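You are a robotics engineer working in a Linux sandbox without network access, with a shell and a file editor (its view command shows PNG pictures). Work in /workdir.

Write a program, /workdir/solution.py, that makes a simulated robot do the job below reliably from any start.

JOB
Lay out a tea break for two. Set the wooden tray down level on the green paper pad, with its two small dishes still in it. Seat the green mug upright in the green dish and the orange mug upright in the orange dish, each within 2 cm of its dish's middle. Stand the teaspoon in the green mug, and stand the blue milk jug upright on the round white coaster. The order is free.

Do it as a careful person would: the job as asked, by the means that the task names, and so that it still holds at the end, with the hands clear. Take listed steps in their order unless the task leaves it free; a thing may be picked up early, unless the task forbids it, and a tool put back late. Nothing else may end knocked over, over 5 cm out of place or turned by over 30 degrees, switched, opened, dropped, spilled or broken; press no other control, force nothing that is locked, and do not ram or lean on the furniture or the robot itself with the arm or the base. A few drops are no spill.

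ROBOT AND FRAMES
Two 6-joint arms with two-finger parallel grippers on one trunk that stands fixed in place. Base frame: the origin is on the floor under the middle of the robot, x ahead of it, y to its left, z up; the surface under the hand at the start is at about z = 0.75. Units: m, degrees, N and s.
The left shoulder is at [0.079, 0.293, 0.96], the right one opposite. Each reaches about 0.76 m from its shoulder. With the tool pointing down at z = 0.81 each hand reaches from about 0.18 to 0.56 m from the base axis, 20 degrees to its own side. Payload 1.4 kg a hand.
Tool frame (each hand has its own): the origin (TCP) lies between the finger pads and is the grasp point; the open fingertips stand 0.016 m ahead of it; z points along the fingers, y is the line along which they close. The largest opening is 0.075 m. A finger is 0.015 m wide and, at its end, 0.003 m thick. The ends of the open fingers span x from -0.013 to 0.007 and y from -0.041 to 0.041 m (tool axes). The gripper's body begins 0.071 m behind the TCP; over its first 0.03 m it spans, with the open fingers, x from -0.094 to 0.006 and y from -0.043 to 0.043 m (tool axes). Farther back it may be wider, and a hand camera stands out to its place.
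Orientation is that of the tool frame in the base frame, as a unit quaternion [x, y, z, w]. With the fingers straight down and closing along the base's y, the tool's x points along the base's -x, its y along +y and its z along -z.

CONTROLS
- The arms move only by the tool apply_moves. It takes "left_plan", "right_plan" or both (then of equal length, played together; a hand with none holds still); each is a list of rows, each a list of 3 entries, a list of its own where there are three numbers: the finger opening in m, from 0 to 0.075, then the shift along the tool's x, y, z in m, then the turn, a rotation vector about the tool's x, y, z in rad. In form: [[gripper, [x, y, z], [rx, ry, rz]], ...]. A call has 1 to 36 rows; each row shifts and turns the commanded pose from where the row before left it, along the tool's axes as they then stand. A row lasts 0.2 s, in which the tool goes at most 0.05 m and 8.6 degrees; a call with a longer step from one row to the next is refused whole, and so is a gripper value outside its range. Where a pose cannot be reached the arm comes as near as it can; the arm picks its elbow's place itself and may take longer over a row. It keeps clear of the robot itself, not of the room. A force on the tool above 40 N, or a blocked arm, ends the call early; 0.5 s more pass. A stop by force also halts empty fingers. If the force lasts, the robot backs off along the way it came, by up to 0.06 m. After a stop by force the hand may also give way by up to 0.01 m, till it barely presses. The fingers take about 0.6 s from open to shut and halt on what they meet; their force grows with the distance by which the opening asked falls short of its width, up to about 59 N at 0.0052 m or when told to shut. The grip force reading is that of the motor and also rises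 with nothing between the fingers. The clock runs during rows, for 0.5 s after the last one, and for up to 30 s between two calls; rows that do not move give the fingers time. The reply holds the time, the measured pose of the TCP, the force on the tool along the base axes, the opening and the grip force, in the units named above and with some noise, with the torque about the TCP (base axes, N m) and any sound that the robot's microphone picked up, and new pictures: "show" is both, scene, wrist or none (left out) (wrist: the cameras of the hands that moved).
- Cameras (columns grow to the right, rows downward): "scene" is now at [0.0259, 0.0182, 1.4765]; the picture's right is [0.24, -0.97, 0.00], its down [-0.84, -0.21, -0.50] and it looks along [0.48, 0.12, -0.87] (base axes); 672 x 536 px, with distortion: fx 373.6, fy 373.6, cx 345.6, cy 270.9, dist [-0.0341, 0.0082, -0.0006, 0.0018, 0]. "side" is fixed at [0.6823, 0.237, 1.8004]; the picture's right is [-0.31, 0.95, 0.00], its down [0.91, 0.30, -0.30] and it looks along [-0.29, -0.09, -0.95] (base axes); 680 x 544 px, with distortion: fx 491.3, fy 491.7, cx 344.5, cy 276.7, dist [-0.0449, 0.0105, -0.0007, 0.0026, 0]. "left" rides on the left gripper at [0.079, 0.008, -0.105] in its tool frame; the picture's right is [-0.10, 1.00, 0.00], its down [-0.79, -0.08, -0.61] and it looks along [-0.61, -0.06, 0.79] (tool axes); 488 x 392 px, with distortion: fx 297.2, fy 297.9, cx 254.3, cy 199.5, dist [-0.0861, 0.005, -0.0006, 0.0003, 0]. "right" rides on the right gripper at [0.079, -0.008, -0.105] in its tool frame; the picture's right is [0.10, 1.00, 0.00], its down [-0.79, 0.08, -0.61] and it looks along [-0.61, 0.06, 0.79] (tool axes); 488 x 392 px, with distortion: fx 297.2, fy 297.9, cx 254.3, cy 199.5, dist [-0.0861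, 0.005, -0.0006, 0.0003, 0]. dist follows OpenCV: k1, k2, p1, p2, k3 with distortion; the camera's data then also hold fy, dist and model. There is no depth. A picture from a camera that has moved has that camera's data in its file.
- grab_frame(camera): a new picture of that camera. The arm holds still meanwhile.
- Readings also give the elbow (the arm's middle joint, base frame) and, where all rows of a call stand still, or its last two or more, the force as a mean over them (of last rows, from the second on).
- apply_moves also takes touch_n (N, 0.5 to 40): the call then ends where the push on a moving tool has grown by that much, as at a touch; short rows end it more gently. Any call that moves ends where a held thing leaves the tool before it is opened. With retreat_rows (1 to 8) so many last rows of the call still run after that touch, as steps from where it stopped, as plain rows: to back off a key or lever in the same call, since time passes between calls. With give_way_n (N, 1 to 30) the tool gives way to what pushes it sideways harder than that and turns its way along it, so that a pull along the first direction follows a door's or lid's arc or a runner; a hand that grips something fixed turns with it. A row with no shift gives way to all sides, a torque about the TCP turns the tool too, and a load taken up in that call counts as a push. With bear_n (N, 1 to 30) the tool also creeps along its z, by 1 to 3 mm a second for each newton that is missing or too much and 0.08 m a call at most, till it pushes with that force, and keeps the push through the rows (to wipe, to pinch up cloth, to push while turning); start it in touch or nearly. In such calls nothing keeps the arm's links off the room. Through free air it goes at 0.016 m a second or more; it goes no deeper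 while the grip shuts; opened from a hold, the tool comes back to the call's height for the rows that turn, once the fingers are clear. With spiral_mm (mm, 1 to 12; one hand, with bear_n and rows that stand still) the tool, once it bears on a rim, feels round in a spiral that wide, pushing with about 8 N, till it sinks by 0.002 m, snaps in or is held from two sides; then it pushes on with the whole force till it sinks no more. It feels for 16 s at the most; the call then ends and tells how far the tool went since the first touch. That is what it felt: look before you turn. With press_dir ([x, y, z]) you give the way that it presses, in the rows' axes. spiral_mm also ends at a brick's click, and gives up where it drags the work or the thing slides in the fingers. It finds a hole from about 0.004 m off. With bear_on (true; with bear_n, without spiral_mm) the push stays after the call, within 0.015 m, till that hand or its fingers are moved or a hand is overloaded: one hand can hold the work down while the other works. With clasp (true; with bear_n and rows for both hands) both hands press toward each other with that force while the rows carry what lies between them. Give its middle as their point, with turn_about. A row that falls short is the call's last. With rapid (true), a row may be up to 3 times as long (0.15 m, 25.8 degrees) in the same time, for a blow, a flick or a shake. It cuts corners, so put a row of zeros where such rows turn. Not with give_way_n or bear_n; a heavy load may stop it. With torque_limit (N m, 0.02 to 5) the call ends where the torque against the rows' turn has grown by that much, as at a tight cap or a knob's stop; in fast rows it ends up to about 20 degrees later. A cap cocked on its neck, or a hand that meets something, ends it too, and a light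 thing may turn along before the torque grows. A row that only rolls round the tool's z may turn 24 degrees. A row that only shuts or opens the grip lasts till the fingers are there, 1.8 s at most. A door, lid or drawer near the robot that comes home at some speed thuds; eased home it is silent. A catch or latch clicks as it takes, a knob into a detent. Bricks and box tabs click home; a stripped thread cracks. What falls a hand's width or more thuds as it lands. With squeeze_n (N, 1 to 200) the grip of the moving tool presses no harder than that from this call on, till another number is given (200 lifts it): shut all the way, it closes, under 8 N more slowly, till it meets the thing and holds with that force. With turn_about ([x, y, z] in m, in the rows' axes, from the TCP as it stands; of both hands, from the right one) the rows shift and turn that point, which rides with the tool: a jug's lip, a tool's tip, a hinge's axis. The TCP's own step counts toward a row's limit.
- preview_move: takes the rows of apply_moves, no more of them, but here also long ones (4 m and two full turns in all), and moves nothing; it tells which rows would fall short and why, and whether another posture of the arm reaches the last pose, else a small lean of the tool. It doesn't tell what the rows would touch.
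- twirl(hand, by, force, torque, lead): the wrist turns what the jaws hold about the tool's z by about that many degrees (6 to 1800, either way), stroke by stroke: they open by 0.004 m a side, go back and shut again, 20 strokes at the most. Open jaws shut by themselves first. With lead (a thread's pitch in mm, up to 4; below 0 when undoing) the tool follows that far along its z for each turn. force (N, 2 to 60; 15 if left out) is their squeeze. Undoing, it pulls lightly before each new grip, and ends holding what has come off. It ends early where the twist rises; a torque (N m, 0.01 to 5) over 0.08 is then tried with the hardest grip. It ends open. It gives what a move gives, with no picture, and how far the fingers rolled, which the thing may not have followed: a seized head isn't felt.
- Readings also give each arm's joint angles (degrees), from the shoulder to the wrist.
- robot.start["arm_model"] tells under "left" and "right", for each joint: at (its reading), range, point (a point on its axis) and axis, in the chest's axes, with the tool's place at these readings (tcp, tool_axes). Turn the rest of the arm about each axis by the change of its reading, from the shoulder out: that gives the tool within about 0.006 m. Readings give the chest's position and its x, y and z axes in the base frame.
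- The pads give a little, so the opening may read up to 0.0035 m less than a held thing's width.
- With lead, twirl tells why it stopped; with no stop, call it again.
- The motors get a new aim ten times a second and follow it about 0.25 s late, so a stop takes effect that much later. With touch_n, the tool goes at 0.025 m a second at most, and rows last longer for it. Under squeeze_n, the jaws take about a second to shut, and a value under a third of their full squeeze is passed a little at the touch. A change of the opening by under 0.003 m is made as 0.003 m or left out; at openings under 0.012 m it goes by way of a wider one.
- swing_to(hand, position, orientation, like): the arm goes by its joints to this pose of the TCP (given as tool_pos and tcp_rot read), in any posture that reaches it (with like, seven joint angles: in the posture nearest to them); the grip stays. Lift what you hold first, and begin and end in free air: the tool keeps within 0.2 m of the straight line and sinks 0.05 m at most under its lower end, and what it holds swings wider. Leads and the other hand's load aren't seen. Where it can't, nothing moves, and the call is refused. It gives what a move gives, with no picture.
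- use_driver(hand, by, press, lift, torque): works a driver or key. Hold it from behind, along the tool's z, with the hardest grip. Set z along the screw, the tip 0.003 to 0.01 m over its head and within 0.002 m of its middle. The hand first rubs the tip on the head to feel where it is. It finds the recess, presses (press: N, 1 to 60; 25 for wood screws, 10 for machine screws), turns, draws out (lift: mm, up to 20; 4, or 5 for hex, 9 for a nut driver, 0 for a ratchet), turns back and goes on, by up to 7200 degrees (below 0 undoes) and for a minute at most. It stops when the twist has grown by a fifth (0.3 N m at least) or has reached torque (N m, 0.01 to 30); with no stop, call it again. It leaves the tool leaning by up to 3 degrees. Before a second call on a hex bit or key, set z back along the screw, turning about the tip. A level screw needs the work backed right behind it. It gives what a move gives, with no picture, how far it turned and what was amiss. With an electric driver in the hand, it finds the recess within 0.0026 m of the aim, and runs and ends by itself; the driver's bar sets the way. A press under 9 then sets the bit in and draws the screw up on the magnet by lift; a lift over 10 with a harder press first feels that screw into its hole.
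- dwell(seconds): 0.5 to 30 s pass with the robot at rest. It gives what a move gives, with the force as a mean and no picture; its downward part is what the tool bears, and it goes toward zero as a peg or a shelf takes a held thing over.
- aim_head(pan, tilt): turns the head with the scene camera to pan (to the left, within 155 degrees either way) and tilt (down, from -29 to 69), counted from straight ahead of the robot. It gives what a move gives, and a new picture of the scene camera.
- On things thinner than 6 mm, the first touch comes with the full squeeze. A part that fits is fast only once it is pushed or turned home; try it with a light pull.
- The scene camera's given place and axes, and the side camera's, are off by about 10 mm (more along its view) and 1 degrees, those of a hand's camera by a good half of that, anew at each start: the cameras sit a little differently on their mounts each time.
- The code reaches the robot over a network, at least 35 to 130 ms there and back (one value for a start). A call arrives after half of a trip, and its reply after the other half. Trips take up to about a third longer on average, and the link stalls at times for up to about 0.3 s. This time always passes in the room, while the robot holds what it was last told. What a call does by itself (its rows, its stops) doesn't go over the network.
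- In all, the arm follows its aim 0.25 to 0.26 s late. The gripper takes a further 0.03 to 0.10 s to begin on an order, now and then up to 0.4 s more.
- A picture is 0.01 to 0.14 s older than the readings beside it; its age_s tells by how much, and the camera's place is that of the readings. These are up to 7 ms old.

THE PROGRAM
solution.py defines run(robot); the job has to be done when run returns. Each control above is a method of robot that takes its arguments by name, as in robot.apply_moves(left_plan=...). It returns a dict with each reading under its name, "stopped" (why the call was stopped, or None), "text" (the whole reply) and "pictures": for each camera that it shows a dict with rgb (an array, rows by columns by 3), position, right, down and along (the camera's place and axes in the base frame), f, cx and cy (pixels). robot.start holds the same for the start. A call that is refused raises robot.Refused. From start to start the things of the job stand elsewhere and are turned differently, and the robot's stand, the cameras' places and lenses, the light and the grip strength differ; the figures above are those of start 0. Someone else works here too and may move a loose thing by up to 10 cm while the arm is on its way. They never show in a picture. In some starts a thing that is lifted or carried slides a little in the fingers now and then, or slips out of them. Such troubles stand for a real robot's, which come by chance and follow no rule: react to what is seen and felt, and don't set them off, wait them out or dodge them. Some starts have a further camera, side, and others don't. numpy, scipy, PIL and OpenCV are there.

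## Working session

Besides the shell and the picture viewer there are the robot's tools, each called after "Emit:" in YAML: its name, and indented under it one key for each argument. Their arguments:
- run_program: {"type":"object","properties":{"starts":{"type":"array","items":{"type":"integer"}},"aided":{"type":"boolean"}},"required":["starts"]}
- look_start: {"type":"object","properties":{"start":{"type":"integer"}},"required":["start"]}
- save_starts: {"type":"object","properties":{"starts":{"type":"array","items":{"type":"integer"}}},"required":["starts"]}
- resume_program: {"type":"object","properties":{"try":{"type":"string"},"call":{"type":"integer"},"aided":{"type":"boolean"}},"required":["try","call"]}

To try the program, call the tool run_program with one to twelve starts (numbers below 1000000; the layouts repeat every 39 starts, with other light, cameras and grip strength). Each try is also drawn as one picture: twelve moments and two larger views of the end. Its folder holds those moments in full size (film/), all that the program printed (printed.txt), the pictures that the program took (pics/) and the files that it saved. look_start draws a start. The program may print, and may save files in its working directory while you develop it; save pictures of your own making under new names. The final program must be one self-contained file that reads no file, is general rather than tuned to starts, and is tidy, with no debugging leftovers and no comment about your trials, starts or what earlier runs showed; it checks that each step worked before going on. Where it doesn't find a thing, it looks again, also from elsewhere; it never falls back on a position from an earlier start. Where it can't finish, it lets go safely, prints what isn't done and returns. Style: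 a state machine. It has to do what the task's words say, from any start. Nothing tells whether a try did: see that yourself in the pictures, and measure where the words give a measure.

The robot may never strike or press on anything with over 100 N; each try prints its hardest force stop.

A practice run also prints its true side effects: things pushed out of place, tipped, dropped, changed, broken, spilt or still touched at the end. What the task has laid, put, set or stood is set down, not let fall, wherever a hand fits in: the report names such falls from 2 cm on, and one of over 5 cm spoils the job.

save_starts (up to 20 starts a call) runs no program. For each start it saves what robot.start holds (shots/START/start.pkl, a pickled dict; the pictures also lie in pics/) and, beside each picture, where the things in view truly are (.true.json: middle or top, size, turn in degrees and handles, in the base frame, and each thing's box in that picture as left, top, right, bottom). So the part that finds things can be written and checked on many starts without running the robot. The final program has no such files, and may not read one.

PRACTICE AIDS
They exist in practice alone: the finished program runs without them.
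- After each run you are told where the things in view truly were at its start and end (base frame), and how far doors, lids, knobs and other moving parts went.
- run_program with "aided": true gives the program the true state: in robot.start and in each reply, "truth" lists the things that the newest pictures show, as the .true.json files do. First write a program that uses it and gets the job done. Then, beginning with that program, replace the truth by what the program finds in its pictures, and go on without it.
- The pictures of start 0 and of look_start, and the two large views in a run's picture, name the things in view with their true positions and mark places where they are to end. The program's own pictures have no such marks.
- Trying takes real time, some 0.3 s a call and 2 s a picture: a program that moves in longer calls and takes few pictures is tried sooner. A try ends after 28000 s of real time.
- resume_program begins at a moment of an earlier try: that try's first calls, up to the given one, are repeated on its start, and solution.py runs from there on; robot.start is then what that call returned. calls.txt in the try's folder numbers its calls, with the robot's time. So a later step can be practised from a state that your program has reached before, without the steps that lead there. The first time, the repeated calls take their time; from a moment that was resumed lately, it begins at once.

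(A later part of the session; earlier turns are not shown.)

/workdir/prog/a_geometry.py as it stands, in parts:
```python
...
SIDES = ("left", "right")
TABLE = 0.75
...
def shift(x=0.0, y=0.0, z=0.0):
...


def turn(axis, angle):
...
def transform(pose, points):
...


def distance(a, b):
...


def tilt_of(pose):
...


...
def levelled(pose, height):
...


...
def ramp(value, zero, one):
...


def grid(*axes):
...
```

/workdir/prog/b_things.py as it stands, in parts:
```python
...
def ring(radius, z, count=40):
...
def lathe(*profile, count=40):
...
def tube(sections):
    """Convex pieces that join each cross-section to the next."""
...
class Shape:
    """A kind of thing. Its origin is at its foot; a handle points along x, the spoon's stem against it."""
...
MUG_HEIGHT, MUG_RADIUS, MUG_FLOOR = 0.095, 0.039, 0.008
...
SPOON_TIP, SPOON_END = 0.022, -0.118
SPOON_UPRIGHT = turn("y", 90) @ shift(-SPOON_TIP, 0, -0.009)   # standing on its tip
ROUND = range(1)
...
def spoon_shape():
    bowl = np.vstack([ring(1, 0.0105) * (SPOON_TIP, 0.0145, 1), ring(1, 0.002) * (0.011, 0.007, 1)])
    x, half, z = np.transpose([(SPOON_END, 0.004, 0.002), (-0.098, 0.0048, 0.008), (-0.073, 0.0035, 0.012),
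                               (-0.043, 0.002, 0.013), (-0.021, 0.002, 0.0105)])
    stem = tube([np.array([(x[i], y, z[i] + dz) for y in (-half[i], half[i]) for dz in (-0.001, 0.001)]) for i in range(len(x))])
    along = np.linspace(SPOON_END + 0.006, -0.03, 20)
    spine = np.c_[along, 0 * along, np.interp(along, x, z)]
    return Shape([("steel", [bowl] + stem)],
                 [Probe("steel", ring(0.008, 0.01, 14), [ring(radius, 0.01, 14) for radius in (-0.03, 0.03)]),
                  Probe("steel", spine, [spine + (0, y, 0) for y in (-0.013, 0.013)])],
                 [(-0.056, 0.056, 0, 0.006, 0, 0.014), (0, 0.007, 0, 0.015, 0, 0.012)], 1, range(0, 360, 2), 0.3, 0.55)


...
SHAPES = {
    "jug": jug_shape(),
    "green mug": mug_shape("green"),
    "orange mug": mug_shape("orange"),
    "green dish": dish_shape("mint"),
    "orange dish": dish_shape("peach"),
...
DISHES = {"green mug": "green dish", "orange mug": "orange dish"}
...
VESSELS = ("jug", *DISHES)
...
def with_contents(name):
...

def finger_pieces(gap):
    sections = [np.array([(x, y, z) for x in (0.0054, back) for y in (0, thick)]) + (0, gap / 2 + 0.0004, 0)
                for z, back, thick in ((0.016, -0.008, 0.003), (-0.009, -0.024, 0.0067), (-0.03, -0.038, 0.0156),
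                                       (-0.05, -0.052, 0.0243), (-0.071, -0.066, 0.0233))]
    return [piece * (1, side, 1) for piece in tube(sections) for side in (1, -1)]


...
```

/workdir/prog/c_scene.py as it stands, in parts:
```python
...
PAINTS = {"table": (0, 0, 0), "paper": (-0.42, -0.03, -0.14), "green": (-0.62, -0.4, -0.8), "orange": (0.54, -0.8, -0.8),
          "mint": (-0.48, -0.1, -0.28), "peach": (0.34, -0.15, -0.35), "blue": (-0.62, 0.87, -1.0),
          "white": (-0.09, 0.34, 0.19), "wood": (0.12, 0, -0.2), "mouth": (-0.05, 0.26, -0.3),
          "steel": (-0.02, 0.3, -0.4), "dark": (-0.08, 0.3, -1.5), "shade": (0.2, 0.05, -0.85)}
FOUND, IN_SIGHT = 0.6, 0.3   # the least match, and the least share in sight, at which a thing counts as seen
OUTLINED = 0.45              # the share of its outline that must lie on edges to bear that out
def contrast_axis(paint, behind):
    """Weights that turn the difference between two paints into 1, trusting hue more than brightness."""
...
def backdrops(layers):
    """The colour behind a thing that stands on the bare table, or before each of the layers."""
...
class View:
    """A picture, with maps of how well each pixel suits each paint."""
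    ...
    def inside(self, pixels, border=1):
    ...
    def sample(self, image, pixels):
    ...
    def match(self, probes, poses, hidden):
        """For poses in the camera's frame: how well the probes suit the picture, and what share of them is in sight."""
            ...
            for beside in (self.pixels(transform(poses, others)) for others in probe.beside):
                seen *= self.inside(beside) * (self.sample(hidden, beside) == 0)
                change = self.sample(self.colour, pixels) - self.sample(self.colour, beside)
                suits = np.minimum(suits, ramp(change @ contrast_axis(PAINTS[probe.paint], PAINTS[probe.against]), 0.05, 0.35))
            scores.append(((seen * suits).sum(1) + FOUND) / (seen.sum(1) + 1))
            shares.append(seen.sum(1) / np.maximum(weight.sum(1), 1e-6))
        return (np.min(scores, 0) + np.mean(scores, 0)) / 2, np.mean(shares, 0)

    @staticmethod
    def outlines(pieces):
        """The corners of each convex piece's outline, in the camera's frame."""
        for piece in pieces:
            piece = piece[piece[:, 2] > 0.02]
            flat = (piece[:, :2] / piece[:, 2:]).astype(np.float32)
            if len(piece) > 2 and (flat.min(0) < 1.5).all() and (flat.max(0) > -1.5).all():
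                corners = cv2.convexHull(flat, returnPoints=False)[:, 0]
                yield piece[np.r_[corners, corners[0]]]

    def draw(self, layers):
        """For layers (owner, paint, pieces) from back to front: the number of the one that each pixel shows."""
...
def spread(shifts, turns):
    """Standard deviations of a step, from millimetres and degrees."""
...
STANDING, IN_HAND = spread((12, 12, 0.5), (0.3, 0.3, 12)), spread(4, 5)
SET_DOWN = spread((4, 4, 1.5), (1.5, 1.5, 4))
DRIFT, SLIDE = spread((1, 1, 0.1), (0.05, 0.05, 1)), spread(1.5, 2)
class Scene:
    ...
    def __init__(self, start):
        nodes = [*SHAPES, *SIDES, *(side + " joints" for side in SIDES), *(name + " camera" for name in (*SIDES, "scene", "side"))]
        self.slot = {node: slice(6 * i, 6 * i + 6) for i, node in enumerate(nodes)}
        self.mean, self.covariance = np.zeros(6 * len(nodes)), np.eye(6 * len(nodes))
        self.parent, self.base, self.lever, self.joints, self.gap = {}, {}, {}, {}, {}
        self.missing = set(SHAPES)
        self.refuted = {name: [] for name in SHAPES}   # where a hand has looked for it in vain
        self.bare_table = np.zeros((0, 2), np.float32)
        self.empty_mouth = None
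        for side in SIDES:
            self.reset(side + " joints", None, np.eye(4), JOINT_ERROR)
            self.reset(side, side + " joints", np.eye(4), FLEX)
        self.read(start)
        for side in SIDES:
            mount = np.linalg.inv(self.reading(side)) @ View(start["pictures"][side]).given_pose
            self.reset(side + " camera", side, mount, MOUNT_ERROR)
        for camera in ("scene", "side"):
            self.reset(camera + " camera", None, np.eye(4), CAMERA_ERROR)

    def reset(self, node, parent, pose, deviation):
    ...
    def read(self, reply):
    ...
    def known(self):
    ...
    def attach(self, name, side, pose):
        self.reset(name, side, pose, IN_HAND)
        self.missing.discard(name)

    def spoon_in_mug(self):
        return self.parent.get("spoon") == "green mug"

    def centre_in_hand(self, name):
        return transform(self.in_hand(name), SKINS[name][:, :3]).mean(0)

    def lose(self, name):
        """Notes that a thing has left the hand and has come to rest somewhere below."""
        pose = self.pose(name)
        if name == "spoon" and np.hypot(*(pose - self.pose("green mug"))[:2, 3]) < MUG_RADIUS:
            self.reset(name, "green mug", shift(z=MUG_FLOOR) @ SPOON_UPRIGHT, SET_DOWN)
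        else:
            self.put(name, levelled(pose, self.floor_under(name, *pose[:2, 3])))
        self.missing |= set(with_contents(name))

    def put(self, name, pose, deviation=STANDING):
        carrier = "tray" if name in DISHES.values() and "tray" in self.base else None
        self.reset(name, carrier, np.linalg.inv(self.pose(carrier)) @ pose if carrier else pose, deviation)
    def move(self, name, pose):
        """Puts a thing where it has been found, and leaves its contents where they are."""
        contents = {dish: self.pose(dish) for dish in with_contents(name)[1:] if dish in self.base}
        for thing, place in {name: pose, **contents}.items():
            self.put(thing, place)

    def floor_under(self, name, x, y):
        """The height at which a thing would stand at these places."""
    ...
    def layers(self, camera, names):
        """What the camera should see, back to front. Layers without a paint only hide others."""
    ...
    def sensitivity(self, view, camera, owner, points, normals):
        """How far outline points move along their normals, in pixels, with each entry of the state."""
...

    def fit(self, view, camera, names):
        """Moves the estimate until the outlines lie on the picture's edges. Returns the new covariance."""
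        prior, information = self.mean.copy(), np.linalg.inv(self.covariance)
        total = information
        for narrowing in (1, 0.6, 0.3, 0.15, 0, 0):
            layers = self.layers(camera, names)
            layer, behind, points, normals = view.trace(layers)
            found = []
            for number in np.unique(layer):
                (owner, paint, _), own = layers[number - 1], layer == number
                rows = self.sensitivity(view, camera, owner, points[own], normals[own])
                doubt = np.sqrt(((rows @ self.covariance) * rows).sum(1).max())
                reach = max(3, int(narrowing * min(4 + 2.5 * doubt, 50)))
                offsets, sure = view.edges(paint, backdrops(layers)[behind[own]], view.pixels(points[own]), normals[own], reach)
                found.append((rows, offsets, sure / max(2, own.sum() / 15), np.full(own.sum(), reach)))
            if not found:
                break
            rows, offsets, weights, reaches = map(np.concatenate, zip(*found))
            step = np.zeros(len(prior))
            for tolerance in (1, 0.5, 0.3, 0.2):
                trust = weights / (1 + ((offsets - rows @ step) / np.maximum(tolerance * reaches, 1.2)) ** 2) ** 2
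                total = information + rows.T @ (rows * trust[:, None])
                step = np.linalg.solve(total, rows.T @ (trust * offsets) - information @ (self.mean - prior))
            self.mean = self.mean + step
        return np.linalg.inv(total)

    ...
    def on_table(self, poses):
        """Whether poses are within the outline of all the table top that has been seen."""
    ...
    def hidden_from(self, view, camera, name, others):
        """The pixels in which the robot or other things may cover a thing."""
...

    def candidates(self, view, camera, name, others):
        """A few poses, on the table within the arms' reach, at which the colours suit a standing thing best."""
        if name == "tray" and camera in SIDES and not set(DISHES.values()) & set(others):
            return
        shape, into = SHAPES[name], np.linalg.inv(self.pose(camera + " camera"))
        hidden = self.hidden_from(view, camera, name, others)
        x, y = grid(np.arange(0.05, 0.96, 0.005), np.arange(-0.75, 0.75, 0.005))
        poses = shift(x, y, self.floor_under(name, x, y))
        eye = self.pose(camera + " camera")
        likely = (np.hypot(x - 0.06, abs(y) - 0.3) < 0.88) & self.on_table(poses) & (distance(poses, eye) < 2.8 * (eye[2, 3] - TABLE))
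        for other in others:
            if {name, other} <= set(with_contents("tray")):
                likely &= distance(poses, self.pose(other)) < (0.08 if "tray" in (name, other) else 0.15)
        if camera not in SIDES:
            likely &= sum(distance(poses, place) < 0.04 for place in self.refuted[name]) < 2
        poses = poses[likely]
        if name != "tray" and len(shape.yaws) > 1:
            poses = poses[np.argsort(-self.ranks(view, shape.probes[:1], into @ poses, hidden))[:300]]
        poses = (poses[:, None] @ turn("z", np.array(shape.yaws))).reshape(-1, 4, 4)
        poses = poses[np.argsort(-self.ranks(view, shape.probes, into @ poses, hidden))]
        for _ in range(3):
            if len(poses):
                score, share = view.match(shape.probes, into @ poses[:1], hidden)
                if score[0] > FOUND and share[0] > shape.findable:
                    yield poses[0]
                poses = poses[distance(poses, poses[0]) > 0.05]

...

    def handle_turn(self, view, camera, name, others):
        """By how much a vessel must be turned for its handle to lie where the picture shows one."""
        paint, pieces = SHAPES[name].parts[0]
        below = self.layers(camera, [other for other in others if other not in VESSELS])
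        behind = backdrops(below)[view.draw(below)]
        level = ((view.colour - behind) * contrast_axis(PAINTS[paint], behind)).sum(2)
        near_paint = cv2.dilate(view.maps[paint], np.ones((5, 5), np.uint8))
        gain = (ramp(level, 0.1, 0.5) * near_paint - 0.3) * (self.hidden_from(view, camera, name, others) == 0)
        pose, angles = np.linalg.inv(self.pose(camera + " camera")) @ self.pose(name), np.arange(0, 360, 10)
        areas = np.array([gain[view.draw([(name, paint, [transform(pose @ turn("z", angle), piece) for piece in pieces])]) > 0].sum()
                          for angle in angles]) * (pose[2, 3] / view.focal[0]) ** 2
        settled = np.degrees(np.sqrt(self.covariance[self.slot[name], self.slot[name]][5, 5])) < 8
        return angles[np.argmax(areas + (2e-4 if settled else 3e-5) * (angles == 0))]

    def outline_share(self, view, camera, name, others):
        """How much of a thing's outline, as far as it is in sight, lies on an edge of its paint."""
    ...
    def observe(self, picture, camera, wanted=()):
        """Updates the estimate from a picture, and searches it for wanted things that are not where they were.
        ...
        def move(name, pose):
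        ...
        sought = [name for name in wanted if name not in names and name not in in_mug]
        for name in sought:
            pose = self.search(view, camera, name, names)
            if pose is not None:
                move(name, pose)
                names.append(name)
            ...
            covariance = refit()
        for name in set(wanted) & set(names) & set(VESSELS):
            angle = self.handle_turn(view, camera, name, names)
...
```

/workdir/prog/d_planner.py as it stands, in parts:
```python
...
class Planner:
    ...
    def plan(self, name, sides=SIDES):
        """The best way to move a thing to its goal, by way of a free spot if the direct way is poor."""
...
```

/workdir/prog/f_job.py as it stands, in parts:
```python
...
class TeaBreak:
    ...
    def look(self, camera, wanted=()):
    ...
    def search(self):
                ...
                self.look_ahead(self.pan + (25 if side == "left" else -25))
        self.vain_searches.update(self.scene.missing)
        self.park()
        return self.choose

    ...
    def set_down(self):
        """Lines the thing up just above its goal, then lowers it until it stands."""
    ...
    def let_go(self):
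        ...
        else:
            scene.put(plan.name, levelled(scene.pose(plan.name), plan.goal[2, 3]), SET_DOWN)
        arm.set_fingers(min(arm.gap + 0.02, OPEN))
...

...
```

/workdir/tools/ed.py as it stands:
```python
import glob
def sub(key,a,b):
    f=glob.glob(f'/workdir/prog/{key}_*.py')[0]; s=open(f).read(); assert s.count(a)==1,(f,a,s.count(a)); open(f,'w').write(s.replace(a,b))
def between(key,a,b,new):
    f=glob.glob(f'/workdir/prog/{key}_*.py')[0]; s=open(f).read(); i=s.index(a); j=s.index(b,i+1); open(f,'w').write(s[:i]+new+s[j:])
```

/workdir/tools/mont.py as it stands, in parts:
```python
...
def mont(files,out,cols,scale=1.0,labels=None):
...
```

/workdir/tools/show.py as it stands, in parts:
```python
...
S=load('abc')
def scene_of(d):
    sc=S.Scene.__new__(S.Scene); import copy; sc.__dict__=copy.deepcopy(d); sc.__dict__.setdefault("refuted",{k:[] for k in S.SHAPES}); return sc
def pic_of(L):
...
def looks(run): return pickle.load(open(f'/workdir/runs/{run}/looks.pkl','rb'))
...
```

```bash
cd /workdir && cp -r prog /tmp/prog_015 && python3 - <<'E'
import sys; sys.path.insert(0,'tools')
from ed import *
# --- things
sub('b','''SPOON_UPRIGHT =''','''STEM_X, STEM_HALF, STEM_Z = np.transpose([(SPOON_END, 0.004, 0.002), (-0.098, 0.0048, 0.008), (-0.073, 0.0035, 0.012),
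                                          (-0.043, 0.002, 0.013), (-0.021, 0.002, 0.0105)])
SPOON_UPRIGHT =''')
between('b','''    x, half, z = np.transpose([(SPOON_END''','''    return Shape([("steel"''','''    stem = tube([np.array([(x, y, z + dz) for y in (-half, half) for dz in (-0.001, 0.001)])
                 for x, half, z in zip(STEM_X, STEM_HALF, STEM_Z)])
    along = np.linspace(SPOON_END + 0.006, -0.03, 20)
    spine = np.c_[along, 0 * along, np.interp(along, STEM_X, STEM_Z)]
''')
sub('b','''def finger_pieces(gap):''','''def can_faces():
    """Evenly spread points and normals of a plain can, which stands in for a toppled vessel: its outside, then its mouth."""
    wall = lathe(*[(0.036, z) for z in (0.012, 0.036, 0.06, 0.084)], count=16)
    foot, mouth = ring(0.026, 0, 12), ring(0.026, MUG_HEIGHT, 12)
    up = np.tile((0, 0, 1), (12, 1))
    return (np.vstack([wall, foot]), np.vstack([wall * (1, 1, 0) / 0.036, -up])), (mouth, up)


def finger_pieces(gap):''')
# --- scene
sub('c','''SET_DOWN = spread((4, 4, 1.5), (1.5, 1.5, 4))''','''SET_DOWN, TOPPLED = spread((4, 4, 1.5), (1.5, 1.5, 4)), spread(10, 12)''')
sub('c','''        self.bare_table = np.zeros((0, 2), np.float32)
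''','''        self.unsteady = set()                          # vessels that may lean or lie
        self.set_down = set()                          # things that still stand as a hand left them
        self.bare_table = np.zeros((0, 2), np.float32)
''')
sub('c','''        self.reset(name, side, pose, IN_HAND)
        self.missing.discard(name)
''','''        self.reset(name, side, pose, IN_HAND)
        for names in (self.missing, self.unsteady, self.set_down):
            names.discard(name)

    def detach(self, name, height):
        self.put(name, levelled(self.pose(name), height), SET_DOWN)
        self.set_down.add(name)
''')
sub('c','''        self.missing |= set(with_contents(name))

''','''        self.missing |= set(with_contents(name))
        self.unsteady |= {name} & set(VESSELS)

''')
sub('c','''            self.put(thing, place)
''','''            self.put(thing, place, TOPPLED if thing in self.unsteady else STANDING)
        self.set_down.discard(name)
''')
sub('c','''    def fit(self, view, camera, names):''','''    def stem_end(self, view, camera, names):
        """The end of the spoon's stem as one more edge for the fit, if it shows clearly; little else fixes the spoon lengthwise."""
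        y, x = np.meshgrid(np.linspace(-0.008, 0.008, 33), SPOON_END - np.arange(-60, 45) * 0.0005)
        points = transform(np.linalg.inv(self.pose(camera + " camera")) @ self.pose("spoon"), np.dstack([x, y, np.interp(x, STEM_X, STEM_Z)]))
        pixels = view.pixels(points)
        if not view.inside(pixels).all() or view.sample(self.hidden_from(view, camera, "spoon", names), pixels).any():
            return []
        strip = view.sample(view.colour, pixels)
        beside = np.linspace(strip[:, :2].mean(1), strip[:, -2:].mean(1), 33, axis=1)
        steel = ramp(np.sort(np.linalg.norm((strip - beside) * (1, 1, 0.2), axis=2))[:, -5], 0.06, 0.16)
        end = np.argmax(np.cumsum(steel - 0.5))
        if not 10 < end < len(steel) - 10 or steel[:end].mean() < 0.7 or steel[end + 6:end + 30].max() > 0.5:
            return []
        expected, outward = pixels[60, 16], pixels[61, 16] - pixels[59, 16]
        outward /= np.hypot(*outward)
        rows = self.sensitivity(view, camera, "spoon", points[60, 16, None], outward[None])
        return [(rows, [(pixels[end, 16] - expected) @ outward], [3], [60])]

    def fit(self, view, camera, names):''')
sub('c','''            if not found:
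                break
''','''            if "spoon" in names and camera in SIDES and narrowing < 0.5:
                found += self.stem_end(view, camera, names)
            if not found:
                break
''')
between('c','''    def candidates(self''','''    @staticmethod
    def ranks''','''    def likely_spots(self, camera, name, others):
        """Upright poses, on the table within the arms' reach, at which a thing is to be sought."""
        x, y = grid(np.arange(0.05, 0.96, 0.005), np.arange(-0.75, 0.75, 0.005))
        poses = shift(x, y, self.floor_under(name, x, y))
        eye = self.pose(camera + " camera")
        likely = (np.hypot(x - 0.06, abs(y) - 0.3) < 0.88) & self.on_table(poses) & (distance(poses, eye) < 2.8 * (eye[2, 3] - TABLE))
        for other in others:
            if {name, other} <= set(with_contents("tray")):
                likely &= distance(poses, self.pose(other)) < (0.08 if "tray" in (name, other) else 0.15)
        if camera not in SIDES:
            likely &= sum(distance(poses, place) < 0.04 for place in self.refuted[name]) < 2
        return poses[likely]

    def candidates(self, view, camera, name, others):
        """A few poses at which the colours suit a standing thing best."""
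        if name == "tray" and camera in SIDES and not set(DISHES.values()) & set(others):
            return
        shape, into = SHAPES[name], np.linalg.inv(self.pose(camera + " camera"))
        hidden, poses = self.hidden_from(view, camera, name, others), self.likely_spots(camera, name, others)
        if name != "tray" and len(shape.yaws) > 1:
            poses = poses[np.argsort(-self.ranks(view, shape.probes[:1], into @ poses, hidden))[:300]]
        poses = (poses[:, None] @ turn("z", np.array(shape.yaws))).reshape(-1, 4, 4)
        poses = poses[np.argsort(-self.ranks(view, shape.probes, into @ poses, hidden))]
        for _ in range(3):
            if len(poses):
                score, share = view.match(shape.probes, into @ poses[:1], hidden)
                if score[0] > FOUND and share[0] > shape.findable:
                    yield poses[0]
                poses = poses[distance(poses, poses[0]) > 0.05]

    def toppled_candidates(self, view, camera, name, others):
        """For each of several tilts, the pose in which a vessel covers the most of its paint."""
        into, outside = np.linalg.inv(self.pose(camera + " camera")), self.paint_gain(view, camera, name, others)
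        gains = outside, (view.maps["mouth"] - 0.3) * (outside != 0) if name in DISHES else outside

        def covered(poses, gains):
            total = 0
            for (points, normals), gain in zip(can_faces(), gains):
                points, normals = transform(into @ poses, points), normals @ np.swapaxes((into @ poses)[:, :3, :3], 1, 2)
                area, pixels = -(normals * points).sum(2) / np.linalg.norm(points, axis=2), view.pixels(points)
                total += (area.clip(0) * view.inside(pixels) * (points[..., 2] > 0.03) * view.sample(gain, pixels)).sum(1)
            return total

        spots = self.likely_spots(camera, name, others)[::3]
        if not len(spots):
            return
        near = spots[distance(spots, spots[covered(spots, gains[:1]).argmax()]) < 0.06]
        for tilt in (20, 40, 65, 90):
            middle = 0.038 * np.sin(np.radians(tilt)) + MUG_HEIGHT / 2 * np.cos(np.radians(tilt))
            poses = near[:, None] @ shift(z=middle) @ turn("z", np.arange(0, 360, 15)) @ turn("y", tilt) @ shift(z=-MUG_HEIGHT / 2)
            scores = covered(poses.reshape(-1, 4, 4), gains)
            if scores.max() > 5:
                best = poses.reshape(-1, 4, 4)[scores.argmax()]
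                yield from [best, best @ shift(z=MUG_HEIGHT) @ turn("x", 180)] if tilt == 90 else [best]

    def search(self, view, camera, name, others):
        """The candidate that its outline bears out best, or None. Tray and dishes bear out each other."""
        poses = list(self.candidates(view, camera, name, others))
        if name in with_contents("tray"):
            return poses[0] if poses else None
        if name in self.unsteady:
            poses += self.toppled_candidates(view, camera, name, others)
        best, best_share = None, OUTLINED - 0.05
        for pose in poses:
            trial = deepcopy(self)
            trial.move(name, pose)
            trial.fit(view, camera, [*others, name])
            if name in VESSELS:
                handle = turn("z", trial.handle_turn(view, camera, name, others))
                pose = pose @ handle
                trial.move(name, trial.pose(name) @ handle)
                trial.fit(view, camera, [*others, name])
            share = trial.outline_share(view, camera, name, others)
            if share > best_share:
                best, best_share = pose, share + 0.05
        return best

''')
between('c','''    def handle_turn(self''','''        pose, angles =''','''    def paint_gain(self, view, camera, name, others):
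        """For each pixel: above zero if a vessel's paint stands out there, below if not, and zero where it would be hidden."""
        paint = SHAPES[name].parts[0][0]
        below = self.layers(camera, [other for other in others if other not in VESSELS])
        behind = backdrops(below)[view.draw(below)]
        level = ((view.colour - behind) * contrast_axis(PAINTS[paint], behind)).sum(2)
        near_paint = cv2.dilate(view.maps[paint], np.ones((5, 5), np.uint8))
        return (ramp(level, 0.1, 0.5) * near_paint - 0.3) * (self.hidden_from(view, camera, name, others) == 0)

    def handle_turn(self, view, camera, name, others):
        """By how much a vessel must be turned for its handle to lie where the picture shows one."""
        (paint, pieces), gain = SHAPES[name].parts[0], self.paint_gain(view, camera, name, others)
''')
sub('c','''for name in set(wanted) & set(names) & set(VESSELS):''','''for name in set(wanted) & set(names) & set(VESSELS) - self.set_down:''')
sub('f','''            scene.put(plan.name, levelled(scene.pose(plan.name), plan.goal[2, 3]), SET_DOWN)''','''            scene.detach(plan.name, plan.goal[2, 3])''')
sub('f','''        self.vain_searches.update(self.scene.missing)
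''','''        self.vain_searches.update(self.scene.missing)
        self.scene.unsteady |= self.scene.missing & set(VESSELS)
''')
E
sed -i 's/sc.__dict__.setdefault("refuted",{k:\[\] for k in S.SHAPES});/sc.__dict__.setdefault("refuted",{k:[] for k in S.SHAPES}); sc.__dict__.setdefault("unsteady",set()); sc.__dict__.setdefault("set_down",set());/' tools/show.py
cat > tools/redo.py <<'E'
# redo.py RUN name look [look...] : replays looks in a chain from the first one's state, with the thing marked unsteady
from show import *
ims=[];lab=[]
for spec in sys.argv[1:]:
    run,name,ks=spec.split(':'); LK=looks(run); sc=None
    for k in map(int,ks.split(',')):
        L=LK[k]; p=pic_of(L)
        if sc is None: sc=scene_of(L['before']); sc.unsteady|={name}&set(S.VESSELS)
        else:
            b=L['before']
            for s in S.SIDES:
                T=b['base'][s+' joints']; 
            sc.read({**{s+'_tool_pos':b['base'][s+' joints'][:3,3] for s in S.SIDES},**{s+'_tcp_rot':S.Rotation.from_matrix(b['base'][s+' joints'][:3,:3]).as_quat() for s in S.SIDES},**{s+'_finger_gap':b['gap'][s] for s in S.SIDES}})
        t0=time.time(); shown=sc.observe(p,L['camera'],L['wanted']); T=sc.pose(name)
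        tr=[(np.round(np.array(t['centre'])*1000).astype(int),t['tilt']) for t in L['truth'] if name.split()[-1] in t['name'] and np.hypot(*(np.array(t['centre'])-T[:3,3])[:2])<.15]
        print(run,k,L['camera'],name in shown,np.round((T@S.shift(z=.048))[:3,3]*1000).astype(int),'tilt %.0f'%S.tilt_of(T),'share %.2f'%sc.outline_share(S.View(p),L['camera'],name,[n for n in sc.known() if n not in sc.missing]),tr,'%.1fs'%(time.time()-t0))
        if L['camera'] in('scene','side'):
            c=S.View(p).pixels((np.linalg.inv(sc.pose(L['camera']+' camera'))@T@S.shift(z=.048))[:3,3]); im=cv2.getRectSubPix(draw(S,sc,p,L['camera'],2.5),(488,392),tuple(c*2.5))
        else: im=draw(S,sc,p,L['camera'],1)
        ims.append(im); lab.append('%s %d'%(run[1:3]+run[9:],k))
mont(ims,'out/m1.png',min(4,len(ims)),1,lab)
E
export OMP_NUM_THREADS=1; python3 tools/redo.py "015_start30:orange mug:27,28,30,31" "015_start36:orange mug:37,38,39,41" "015_start34:spoon:55,56,57" "014_start11:spoon:73"
```

```text
015_start30 27 scene True [ 239 -379  804] tilt 35 share 0.73 [(array([ 208, -385,  797]), 36)] 3.4s
015_start30 28 side True [ 238 -376  808] tilt 37 share 0.71 [(array([ 208, -385,  797]), 36)] 0.5s
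015_start30 30 scene True [ 238 -373  808] tilt 37 share 0.58 [(array([ 208, -385,  797]), 36)] 0.5s
015_start30 31 right True [ 238 -373  807] tilt 36 share 0.89 [(array([ 208, -385,  797]), 36)] 0.4s
015_start36 37 scene True [ 497 -347  790] tilt 9 share 0.76 [(array([ 504, -350,  799]), 8)] 3.5s
015_start36 38 right True [ 490 -341  801] tilt 7 share 0.87 [(array([ 504, -350,  799]), 8)] 0.3s
015_start36 39 right True [ 489 -341  801] tilt 7 share 0.77 [(array([ 504, -350,  799]), 8)] 0.3s
015_start36 41 right True [ 488 -339  802] tilt 9 share 0.64 [(array([ 504, -350,  799]), 8)] 0.7s
015_start34 55 right True [ 231 -584  798] tilt 0 share 0.92 [(array([ 284, -559,  757]), 0)] 0.3s
015_start34 56 right True [ 228 -585  798] tilt 0 share 0.84 [(array([ 284, -559,  757]), 0)] 0.3s
015_start34 57 right True [ 228 -585  798] tilt 0 share 0.78 [(array([ 284, -559,  757]), 0)] 0.2s
014_start11 73 left True [510  -6 798] tilt 0 share 0.73 [(array([511,  41, 757]), 13)] 0.2s
```

```bash
cd /workdir && wc -l prog/* && ls && ls tools src && ls -d runs/* 2>/dev/null | tail -20
```

```text
  177 prog/a_geometry.py
  173 prog/b_things.py
  596 prog/c_scene.py
  316 prog/d_planner.py
   92 prog/e_arm.py
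  285 prog/f_job.py
 1639 total
out
pics
prog
runs
shots
solution.py
src
start0
tools
src:
core0.py
devlog.py
e1.py
e2.py
explore_lib.py
kin.py
spoononly.py
stub_scene.py

tools:
aims.py
before.py
bo.sh
build.sh
bundle.py
calib.py
calls.py
col.py
colstat.py
common.py
crops.py
dev.py
ed.py
evalfit.py
evalspoon.py
evalstem.py
fric.py
handerr.py
handshape.py
hard.py
inmugpics.py
judgeset.py
judgestat.py
kin0.py
lifts.py
lifts2.py
mont.py
notes.sh
nt.sh
play.py
playplot.py
redo.py
roll.py
rollfit.py
show.py
slips.py
sp.py
sperr.py
sphand.py
spooncarry.py
spoonend.py
spoonpics.py
spoonrel.py
st.py
strip.py
summ.py
summ2.py
sysid.py
t.py
testfind.py
testplan.py
track.py
runs/013_start9
runs/014_start11
runs/014_start18
runs/014_start19
runs/014_start20
runs/014_start22
runs/014_start23
runs/014_start24
runs/014_start25
runs/015_start26
runs/015_start28
runs/015_start29
runs/015_start30
runs/015_start31
runs/015_start32
runs/015_start33
runs/015_start34
runs/015_start35
runs/015_start36
runs/015_start37
```

```bash
cd /workdir && cat prog/a_geometry.py prog/b_things.py
```

```text
"""Lays out a tea break for two.

The program has four layers: geometry, a picture of the scene that is kept up to date from the
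cameras (Scene), a planner that picks grasps and paths in it (Planner), and a state machine that
moves one thing at a time and checks each step (TeaBreak).

Poses are 4 x 4 matrices, mostly in batches. Lengths are in metres, angles in degrees.
"""
from collections import Counter
from copy import deepcopy
from dataclasses import dataclass, replace
from itertools import accumulate

import cv2
import numpy as np
from scipy.spatial import cKDTree
from scipy.spatial.transform import Rotation

SIDES = ("left", "right")
TABLE = 0.75
OPEN = 0.075


# ---------------------------------------------------------------- geometry

def shift(x=0.0, y=0.0, z=0.0):
    offset = np.stack(np.broadcast_arrays(x, y, z), -1)
    pose = np.tile(np.eye(4), offset.shape[:-1] + (1, 1))
    pose[..., :3, 3] = offset
    return pose


def turn(axis, angle):
    i, j = {"x": (1, 2), "y": (2, 0), "z": (0, 1)}[axis]
    pose = np.tile(np.eye(4), np.shape(angle) + (1, 1))
    pose[..., i, i] = pose[..., j, j] = np.cos(np.radians(angle))
    pose[..., j, i] = np.sin(np.radians(angle))
    pose[..., i, j] = -pose[..., j, i]
    return pose


def pointing(heading, tilt=0.0, lean=0.0):
    """A tool that points down, tilted towards a heading and leant along its closing line."""
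    return turn("z", heading) @ turn("y", 180 - tilt) @ turn("x", lean)


def frame(position, axes):
    pose = shift(*position)
    pose[:3, :3] = axes
    return pose


def nudge(step):
    """The pose for a shift and a rotation vector (radians)."""
    return frame(step[:3], cv2.Rodrigues(np.array(step[3:], float))[0])


def step_between(start, end):
    local = np.linalg.inv(start) @ end
    return np.r_[local[:3, 3], Rotation.from_matrix(local[:3, :3]).as_rotvec()]


def transform(pose, points):
    return np.asarray(points) @ np.swapaxes(pose[..., :3, :3], -1, -2) + pose[..., None, :3, 3]


def distance(a, b):
    return np.linalg.norm(a[..., :3, 3] - b[..., :3, 3], axis=-1)


def tilt_of(pose):
    return np.degrees(np.arccos(np.clip(pose[..., 2, 2], -1, 1)))


def yaw_of(pose):
    return np.degrees(np.arctan2(pose[..., 1, 0], pose[..., 0, 0]))


def levelled(pose, height):
    return shift(pose[0, 3], pose[1, 3], height) @ turn("z", yaw_of(pose))


def wrap(angle):
    return (angle + 180) % 360 - 180


def ramp(value, zero, one):
    return np.clip((value - zero) / (one - zero), 0, 1)


def grid(*axes):
    return [values.ravel() for values in np.meshgrid(*axes, indexing="ij")]


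# ---------------------------------------------------------------- the arms

ARM_BASE = {"left": (0.06, 0.3, 0.96), "right": (0.06, -0.3, 0.96)}
SHOULDER, UPPER_ARM, FOREARM, WRIST = 0.02, 0.264, (-0.06, 0.0, 0.245), 0.074
FORE, CROOK = np.linalg.norm(FOREARM), np.arctan2(-FOREARM[0], FOREARM[2])
HAND = (0.044, 0.0, 0.1663)
JOINT_MIN = np.array([-140.0, -86.0, 19.0, -87.0, -87.0, -117.0])
JOINT_MAX = np.array([140.0, 116.0, 172.0, 87.0, 87.0, 117.0])


def link_poses(side, joints):
    """The pose of each of the six joints, then that of the tool."""
    offsets = (ARM_BASE[side], (SHOULDER, 0, 0), (0, 0, UPPER_ARM), FOREARM, (0, 0, WRIST), (0, 0, 0))
    poses = [np.eye(4)]
    for offset, axis, angle in zip(offsets, "zyyyxz", np.moveaxis(joints, -1, 0)):
        poses.append(poses[-1] @ shift(*offset) @ turn(axis, angle))
    return poses[1:] + [poses[-1] @ shift(*HAND)]


def tool_pose(side, joints):
    return link_poses(side, joints)[-1]


def stretch_at(elbow):
    """The distance from shoulder to wrist."""
    return np.sqrt(UPPER_ARM ** 2 + FORE ** 2 + 2 * UPPER_ARM * FORE * np.cos(np.radians(elbow) - CROOK))


def joints_for(side, tool):
    """Joint angles for a tool pose. Out of reach the elbow is past its limit by a degree for each millimetre."""
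    wrist = tool[..., :3, 3] - tool[..., :3, :3] @ np.array(HAND) - ARM_BASE[side]
    swing = np.arctan2(wrist[..., 1], wrist[..., 0])
    local = turn("z", -np.degrees(swing)) @ tool
    yaw = -np.arcsin(np.clip(local[..., 1, 2], -1, 1))
    pitch = np.arctan2(local[..., 0, 2], local[..., 2, 2]) % (2 * np.pi)
    roll = np.arctan2(local[..., 1, 0], local[..., 1, 1])
    out = np.hypot(wrist[..., 0], wrist[..., 1]) - SHOULDER - WRIST * np.sin(pitch)
    up = wrist[..., 2] - WRIST * np.cos(pitch)
    stretch = np.minimum(np.hypot(out, up), stretch_at(JOINT_MIN[2]))
    bend = np.arccos(np.clip((stretch ** 2 - UPPER_ARM ** 2 - FORE ** 2) / (2 * UPPER_ARM * FORE), -1, 1))
    shoulder = np.arctan2(out, up) - np.arctan2(FORE * np.sin(bend), UPPER_ARM + FORE * np.cos(bend))
    elbow = bend + CROOK
    beyond = np.radians(1000 * (np.hypot(out, up) - stretch))
    return np.degrees(np.stack([swing, shoulder, elbow - beyond, pitch - shoulder - elbow, yaw, roll], -1))


def joint_room(joints):
    """Degrees left in the tightest joint, or millimetres of reach if that is less; below zero a pose cannot be reached."""
    reach = 1000 * (stretch_at(JOINT_MIN[2]) - stretch_at(np.maximum(joints[..., 2], JOINT_MIN[2])))
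    return np.minimum(np.minimum(joints - JOINT_MIN, JOINT_MAX - joints).min(-1), reach)


def within_limits(joints):
    return np.clip(joints, JOINT_MIN, JOINT_MAX)


def jacobian(side, joints):
    """The step of the tool, along its own axes, for each radian of each joint."""
    *links, tool = link_poses(side, joints)
    columns = []
    for link, axis in zip(links, (2, 1, 1, 1, 0, 2)):
        local = np.linalg.inv(tool) @ link
        columns.append(np.r_[np.cross(local[:3, 3], local[:3, axis]), local[:3, axis]])
    return np.transpose(columns)


# Balls (x, y, z, radius) that cover the hand, in the tool frame, and the links, by their index.
PALM_BALLS = np.array([(x, y, -0.083, 0.013) for x in (-0.082, -0.056, -0.03, -0.005) for y in (-0.031, 0, 0.031)]
                      + [(-0.044, 0, -0.12, 0.034), (-0.044, 0, -0.166, 0.038),
                         (0.02, 0, -0.12, 0.008), (0.052, 0, -0.118, 0.008), (0.085, 0, -0.113, 0.016)])
FINGER_BALLS = np.array([(0.003, 0.001, 0.014, 0.002), (-0.006, 0.001, 0.014, 0.002), (0.001, 0.003, -0.005, 0.004),
                         (-0.017, 0.003, -0.005, 0.004), (-0.002, 0.007, -0.028, 0.008), (-0.03, 0.007, -0.028, 0.008),
                         (-0.006, 0.012, -0.055, 0.012), (-0.045, 0.012, -0.055, 0.012),
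                         (-0.006, 0.013, -0.078, 0.013), (-0.078, 0.013, -0.078, 0.013)])
LINK_BALLS = {2: np.array([(0, 0, 0, 0.05)] + [(-0.06, 0, z, 0.04) for z in (0.06, 0.12, 0.18, 0.245)]),
              3: np.array([(-0.07, 0, 0.074, 0.044), (-0.05, 0, 0.02, 0.035)])}


def finger_balls(gap):
    one = FINGER_BALLS + (0, gap / 2, 0, 0)
    return np.vstack([one, one * (1, -1, 1, 1)])


# ---------------------------------------------------------------- the things

def ring(radius, z, count=40):
    angles = np.arange(count) * 2 * np.pi / count
    return np.c_[radius * np.cos(angles), radius * np.sin(angles), np.full(count, z)]


def lathe(*profile, count=40):
    return np.vstack([ring(radius, z, count) for radius, z in profile])


def oblong(half_x, half_y, z, count=12):
    corners = np.array([(-1, -1), (1, -1), (1, 1), (-1, 1), (-1, -1)]) * (half_x, half_y)
    flat = np.vstack([np.linspace(a, b, count, endpoint=False) for a, b in zip(corners, corners[1:])])
    return np.c_[flat, np.full(len(flat), z)]


def tube(sections):
    """Convex pieces that join each cross-section to the next."""
    return [np.vstack(pair) for pair in zip(sections, sections[1:])]


def handle_sections(x, z, reach, rise, thick, wide):
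    around = np.arange(8) * np.pi / 4
    return np.array([np.c_[x + (reach + thick * np.cos(around)) * np.cos(angle), wide * np.sin(around),
                           z + (rise + thick * np.cos(around)) * np.sin(angle)]
                     for angle in np.radians(np.linspace(-105, 110, 9))])


@dataclass
class Probe:
    """Points of a thing at which a picture must show a paint."""
    paint: str
    points: np.ndarray
    beside: tuple = ()          # sets of points just off the thing, each of which must look different
    facing: np.ndarray = None   # for each point, the side from which it can be seen
    against: str = "table"      # the paint that is expected beside it


@dataclass
class Shape:
    """A kind of thing. Its origin is at its foot; a handle points along x, the spoon's stem against it."""
    parts: list    # (paint, convex pieces), in the order in which they cover each other
    probes: list
    solids: list   # rounded blocks to keep clear of: x, half length, half width, rounding, bottom, top
    level: int     # things of a higher level stand on those of a lower one
    yaws: range    # the turns at which the probes are tried
    weight: float = 0.0
    findable: float = 0.4   # the share of it that must be in sight for it to be found anew


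MUG_HEIGHT, MUG_RADIUS, MUG_FLOOR = 0.095, 0.039, 0.008
PAD_HEIGHT, COASTER_HEIGHT, TRAY_FLOOR, DISH_SEAT = 0.007, 0.005, 0.005, 0.0175
TRAY_HALF, PAD_HALF = np.array([0.085, 0.1]), np.array([0.106, 0.1405])
SPOON_TIP, SPOON_END = 0.022, -0.118
STEM_X, STEM_HALF, STEM_Z = np.transpose([(SPOON_END, 0.004, 0.002), (-0.098, 0.0048, 0.008), (-0.073, 0.0035, 0.012),
                                          (-0.043, 0.002, 0.013), (-0.021, 0.002, 0.0105)])
SPOON_UPRIGHT = turn("y", 90) @ shift(-SPOON_TIP, 0, -0.009)   # standing on its tip
ROUND = range(1)


def mug_shape(paint):
    grip = handle_sections(0.0448, 0.057, 0.027, 0.0285, 0.0045, 0.007)
    wall, mouth = lathe((0.034, 0.015), (0.036, 0.045), (0.038, 0.08), count=20), lathe((0.031, 0.095), (0.02, 0.095), count=12)
    return Shape([(paint, [lathe((0.0328, 0), (0.0373, 0.005), (0.0395, 0.0965))] + tube(grip)), ("mouth", [ring(0.038, 0.0965)])],
                 [Probe(paint, wall, facing=wall * (1, 1, 0)), Probe("mouth", mouth, facing=mouth * (0, 0, 1))],
                 [(0, 0, 0, MUG_RADIUS, 0, MUG_HEIGHT), (0.055, 0.015, 0, 0.007, 0.025, 0.09)], 3, ROUND, 3.2)


def jug_shape():
    grip = handle_sections(0.04, 0.065, 0.032, 0.027, 0.004, 0.006)
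    spout = [(-0.038, y, 0.1005) for y in (-0.003, 0.003)]
    body = [lathe((0.0247, 0), (0.0325, 0.02), (0.0371, 0.038), (0.0345, 0.055), (0.0297, 0.074)),
            lathe((0.0297, 0.074), (0.028, 0.085)), np.vstack([lathe((0.028, 0.085), (0.0303, 0.1005)), spout])]
    return Shape([("blue", body + tube(grip))],
                 [Probe("blue", lathe((0.019, 0.008), (0.031, 0.038), (0.024, 0.097), count=16))],
                 [(0, 0, 0, 0.037, 0, 0.062), (0, 0, 0, 0.03, 0.062, 0.1), (-0.03, 0.004, 0, 0.005, 0.085, 0.1),
                  (0.05, 0.02, 0, 0.006, 0.034, 0.096)], 3, ROUND, 3.0)


def spoon_shape():
    bowl = np.vstack([ring(1, 0.0105) * (SPOON_TIP, 0.0145, 1), ring(1, 0.002) * (0.011, 0.007, 1)])
    stem = tube([np.array([(x, y, z + dz) for y in (-half, half) for dz in (-0.001, 0.001)])
                 for x, half, z in zip(STEM_X, STEM_HALF, STEM_Z)])
    along = np.linspace(SPOON_END + 0.006, -0.03, 20)
    spine = np.c_[along, 0 * along, np.interp(along, STEM_X, STEM_Z)]
    return Shape([("steel", [bowl] + stem)],
                 [Probe("steel", ring(0.008, 0.01, 14), [ring(radius, 0.01, 14) for radius in (-0.03, 0.03)]),
                  Probe("steel", spine, [spine + (0, y, 0) for y in (-0.013, 0.013)])],
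                 [(-0.056, 0.056, 0, 0.006, 0, 0.014), (0, 0.007, 0, 0.015, 0, 0.012)], 1, range(0, 360, 2), 0.3, 0.55)


def tray_shape():
    out = np.sign(oblong(1, 1, 0)) * (abs(oblong(1, 1, 0)) == 1)
    foot, top = oblong(*TRAY_HALF, 0), oblong(*TRAY_HALF, 0.03)
    return Shape([("wood", [np.vstack([oblong(0.083, 0.099, z) for z in (0, 0.029)])]), ("shade", [oblong(0.079, 0.094, 0.029)])],
                 [Probe("wood", foot - 0.005 * out + (0, 0, 0.003), [foot + 0.008 * out], out + (0, 0, 0.2)),
                  Probe("wood", top - 0.006 * out - (0, 0, 0.002), [top + 0.007 * out], (0, 0, 0.2) - out)],
                 [(0, *TRAY_HALF, 0, 0, 0.03)], 1, range(-90, 90, 5), 4.2)


def dish_shape(paint):
    return Shape([(paint, [ring(0.045, 0.0185)])], [Probe(paint, ring(0.035, 0.015), [ring(0.054, 0.018)], against="shade")],
                 [(0, 0, 0, 0.036, 0, 0.011), (0, 0, 0, 0.045, 0.011, 0.018)], 2, ROUND)


SHAPES = {
    "jug": jug_shape(),
    "green mug": mug_shape("green"),
    "orange mug": mug_shape("orange"),
    "green dish": dish_shape("mint"),
    "orange dish": dish_shape("peach"),
    "tray": tray_shape(),
    "pad": Shape([("paper", [oblong(*PAD_HALF + 0.001, PAD_HEIGHT)])],
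                 [Probe("paper", ring(0.098, PAD_HEIGHT, 24)),
                  Probe("paper", oblong(*PAD_HALF - 0.011, PAD_HEIGHT), [oblong(*PAD_HALF + 0.011, PAD_HEIGHT)])],
                 [(0, *PAD_HALF, 0, 0, PAD_HEIGHT)], 0, range(-90, 90, 4)),
    "coaster": Shape([("white", [ring(0.047, COASTER_HEIGHT)])],
                     [Probe("white", ring(0.04, COASTER_HEIGHT), [ring(0.056, COASTER_HEIGHT)])],
                     [(0, 0, 0, 0.047, 0, COASTER_HEIGHT)], 0, ROUND),
    "spoon": spoon_shape(),
}
DISHES = {"green mug": "green dish", "orange mug": "orange dish"}
SUPPORTS = {"tray": "pad", **DISHES, "jug": "coaster", "spoon": "green mug"}   # in the order of the work
VESSELS = ("jug", *DISHES)
PLATE_HALF, PLATE_TOP = (0.15, 0.45), 0.89   # the plate on which the arms stand


def with_contents(name):
    return (name, *DISHES.values()) if name == "tray" else (name,)


def skin_balls(name):
    """Points spread over the outside of a thing, as balls without a radius."""
    points = np.vstack([piece for _, pieces in SHAPES[name].parts for piece in pieces])
    chosen = [points[0]]
    while len(chosen) < 30:
        chosen.append(points[np.linalg.norm(points[:, None] - chosen, axis=2).min(1).argmax()])
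    return np.c_[chosen, np.zeros(len(chosen))]


SKINS = {name: skin_balls(name) for name in SHAPES}


def can_faces():
    """Evenly spread points and normals of a plain can, which stands in for a toppled vessel: its outside, then its mouth."""
    wall = lathe(*[(0.036, z) for z in (0.012, 0.036, 0.06, 0.084)], count=16)
    foot, mouth = ring(0.026, 0, 12), ring(0.026, MUG_HEIGHT, 12)
    up = np.tile((0, 0, 1), (12, 1))
    return (np.vstack([wall, foot]), np.vstack([wall * (1, 1, 0) / 0.036, -up])), (mouth, up)


def finger_pieces(gap):
    sections = [np.array([(x, y, z) for x in (0.0054, back) for y in (0, thick)]) + (0, gap / 2 + 0.0004, 0)
                for z, back, thick in ((0.016, -0.008, 0.003), (-0.009, -0.024, 0.0067), (-0.03, -0.038, 0.0156),
                                       (-0.05, -0.052, 0.0243), (-0.071, -0.066, 0.0233))]
    return [piece * (1, side, 1) for piece in tube(sections) for side in (1, -1)]


def palm_pieces(gap):
    return [np.vstack([oblong(half_x, half_y, z) + (x, y, 0) for z in (-0.1, front)])
            for x, y, half_x, half_y, front in ((-0.029, 0, 0.041, gap / 2 + 0.03, -0.065), (-0.046, 0.005, 0.044, 0.065, -0.068))]


def arm_pieces(side, joints, gap):
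    """Convex pieces that amply cover an arm as seen from afar."""
    links = link_poses(side, joints)
    corners = np.transpose(grid(*[(-1, 1)] * 3))
    foot, upper_arm = (np.array([(0, 0, z, 0.05) for z in ends]) for ends in ((-0.05, 0), (0, UPPER_ARM)))
    groups = [(links[0], foot), (links[1], upper_arm), (links[2], LINK_BALLS[2]), (links[3], LINK_BALLS[3])]
    groups += [(links[-1], balls) for balls in (PALM_BALLS[:-3], PALM_BALLS[-3:], *np.split(finger_balls(gap), 2))]
    return [transform(pose, (balls[:, None, :3] + corners * (0.012 + 0.7 * balls[:, None, 3:])).reshape(-1, 3))
            for pose, balls in groups]
```

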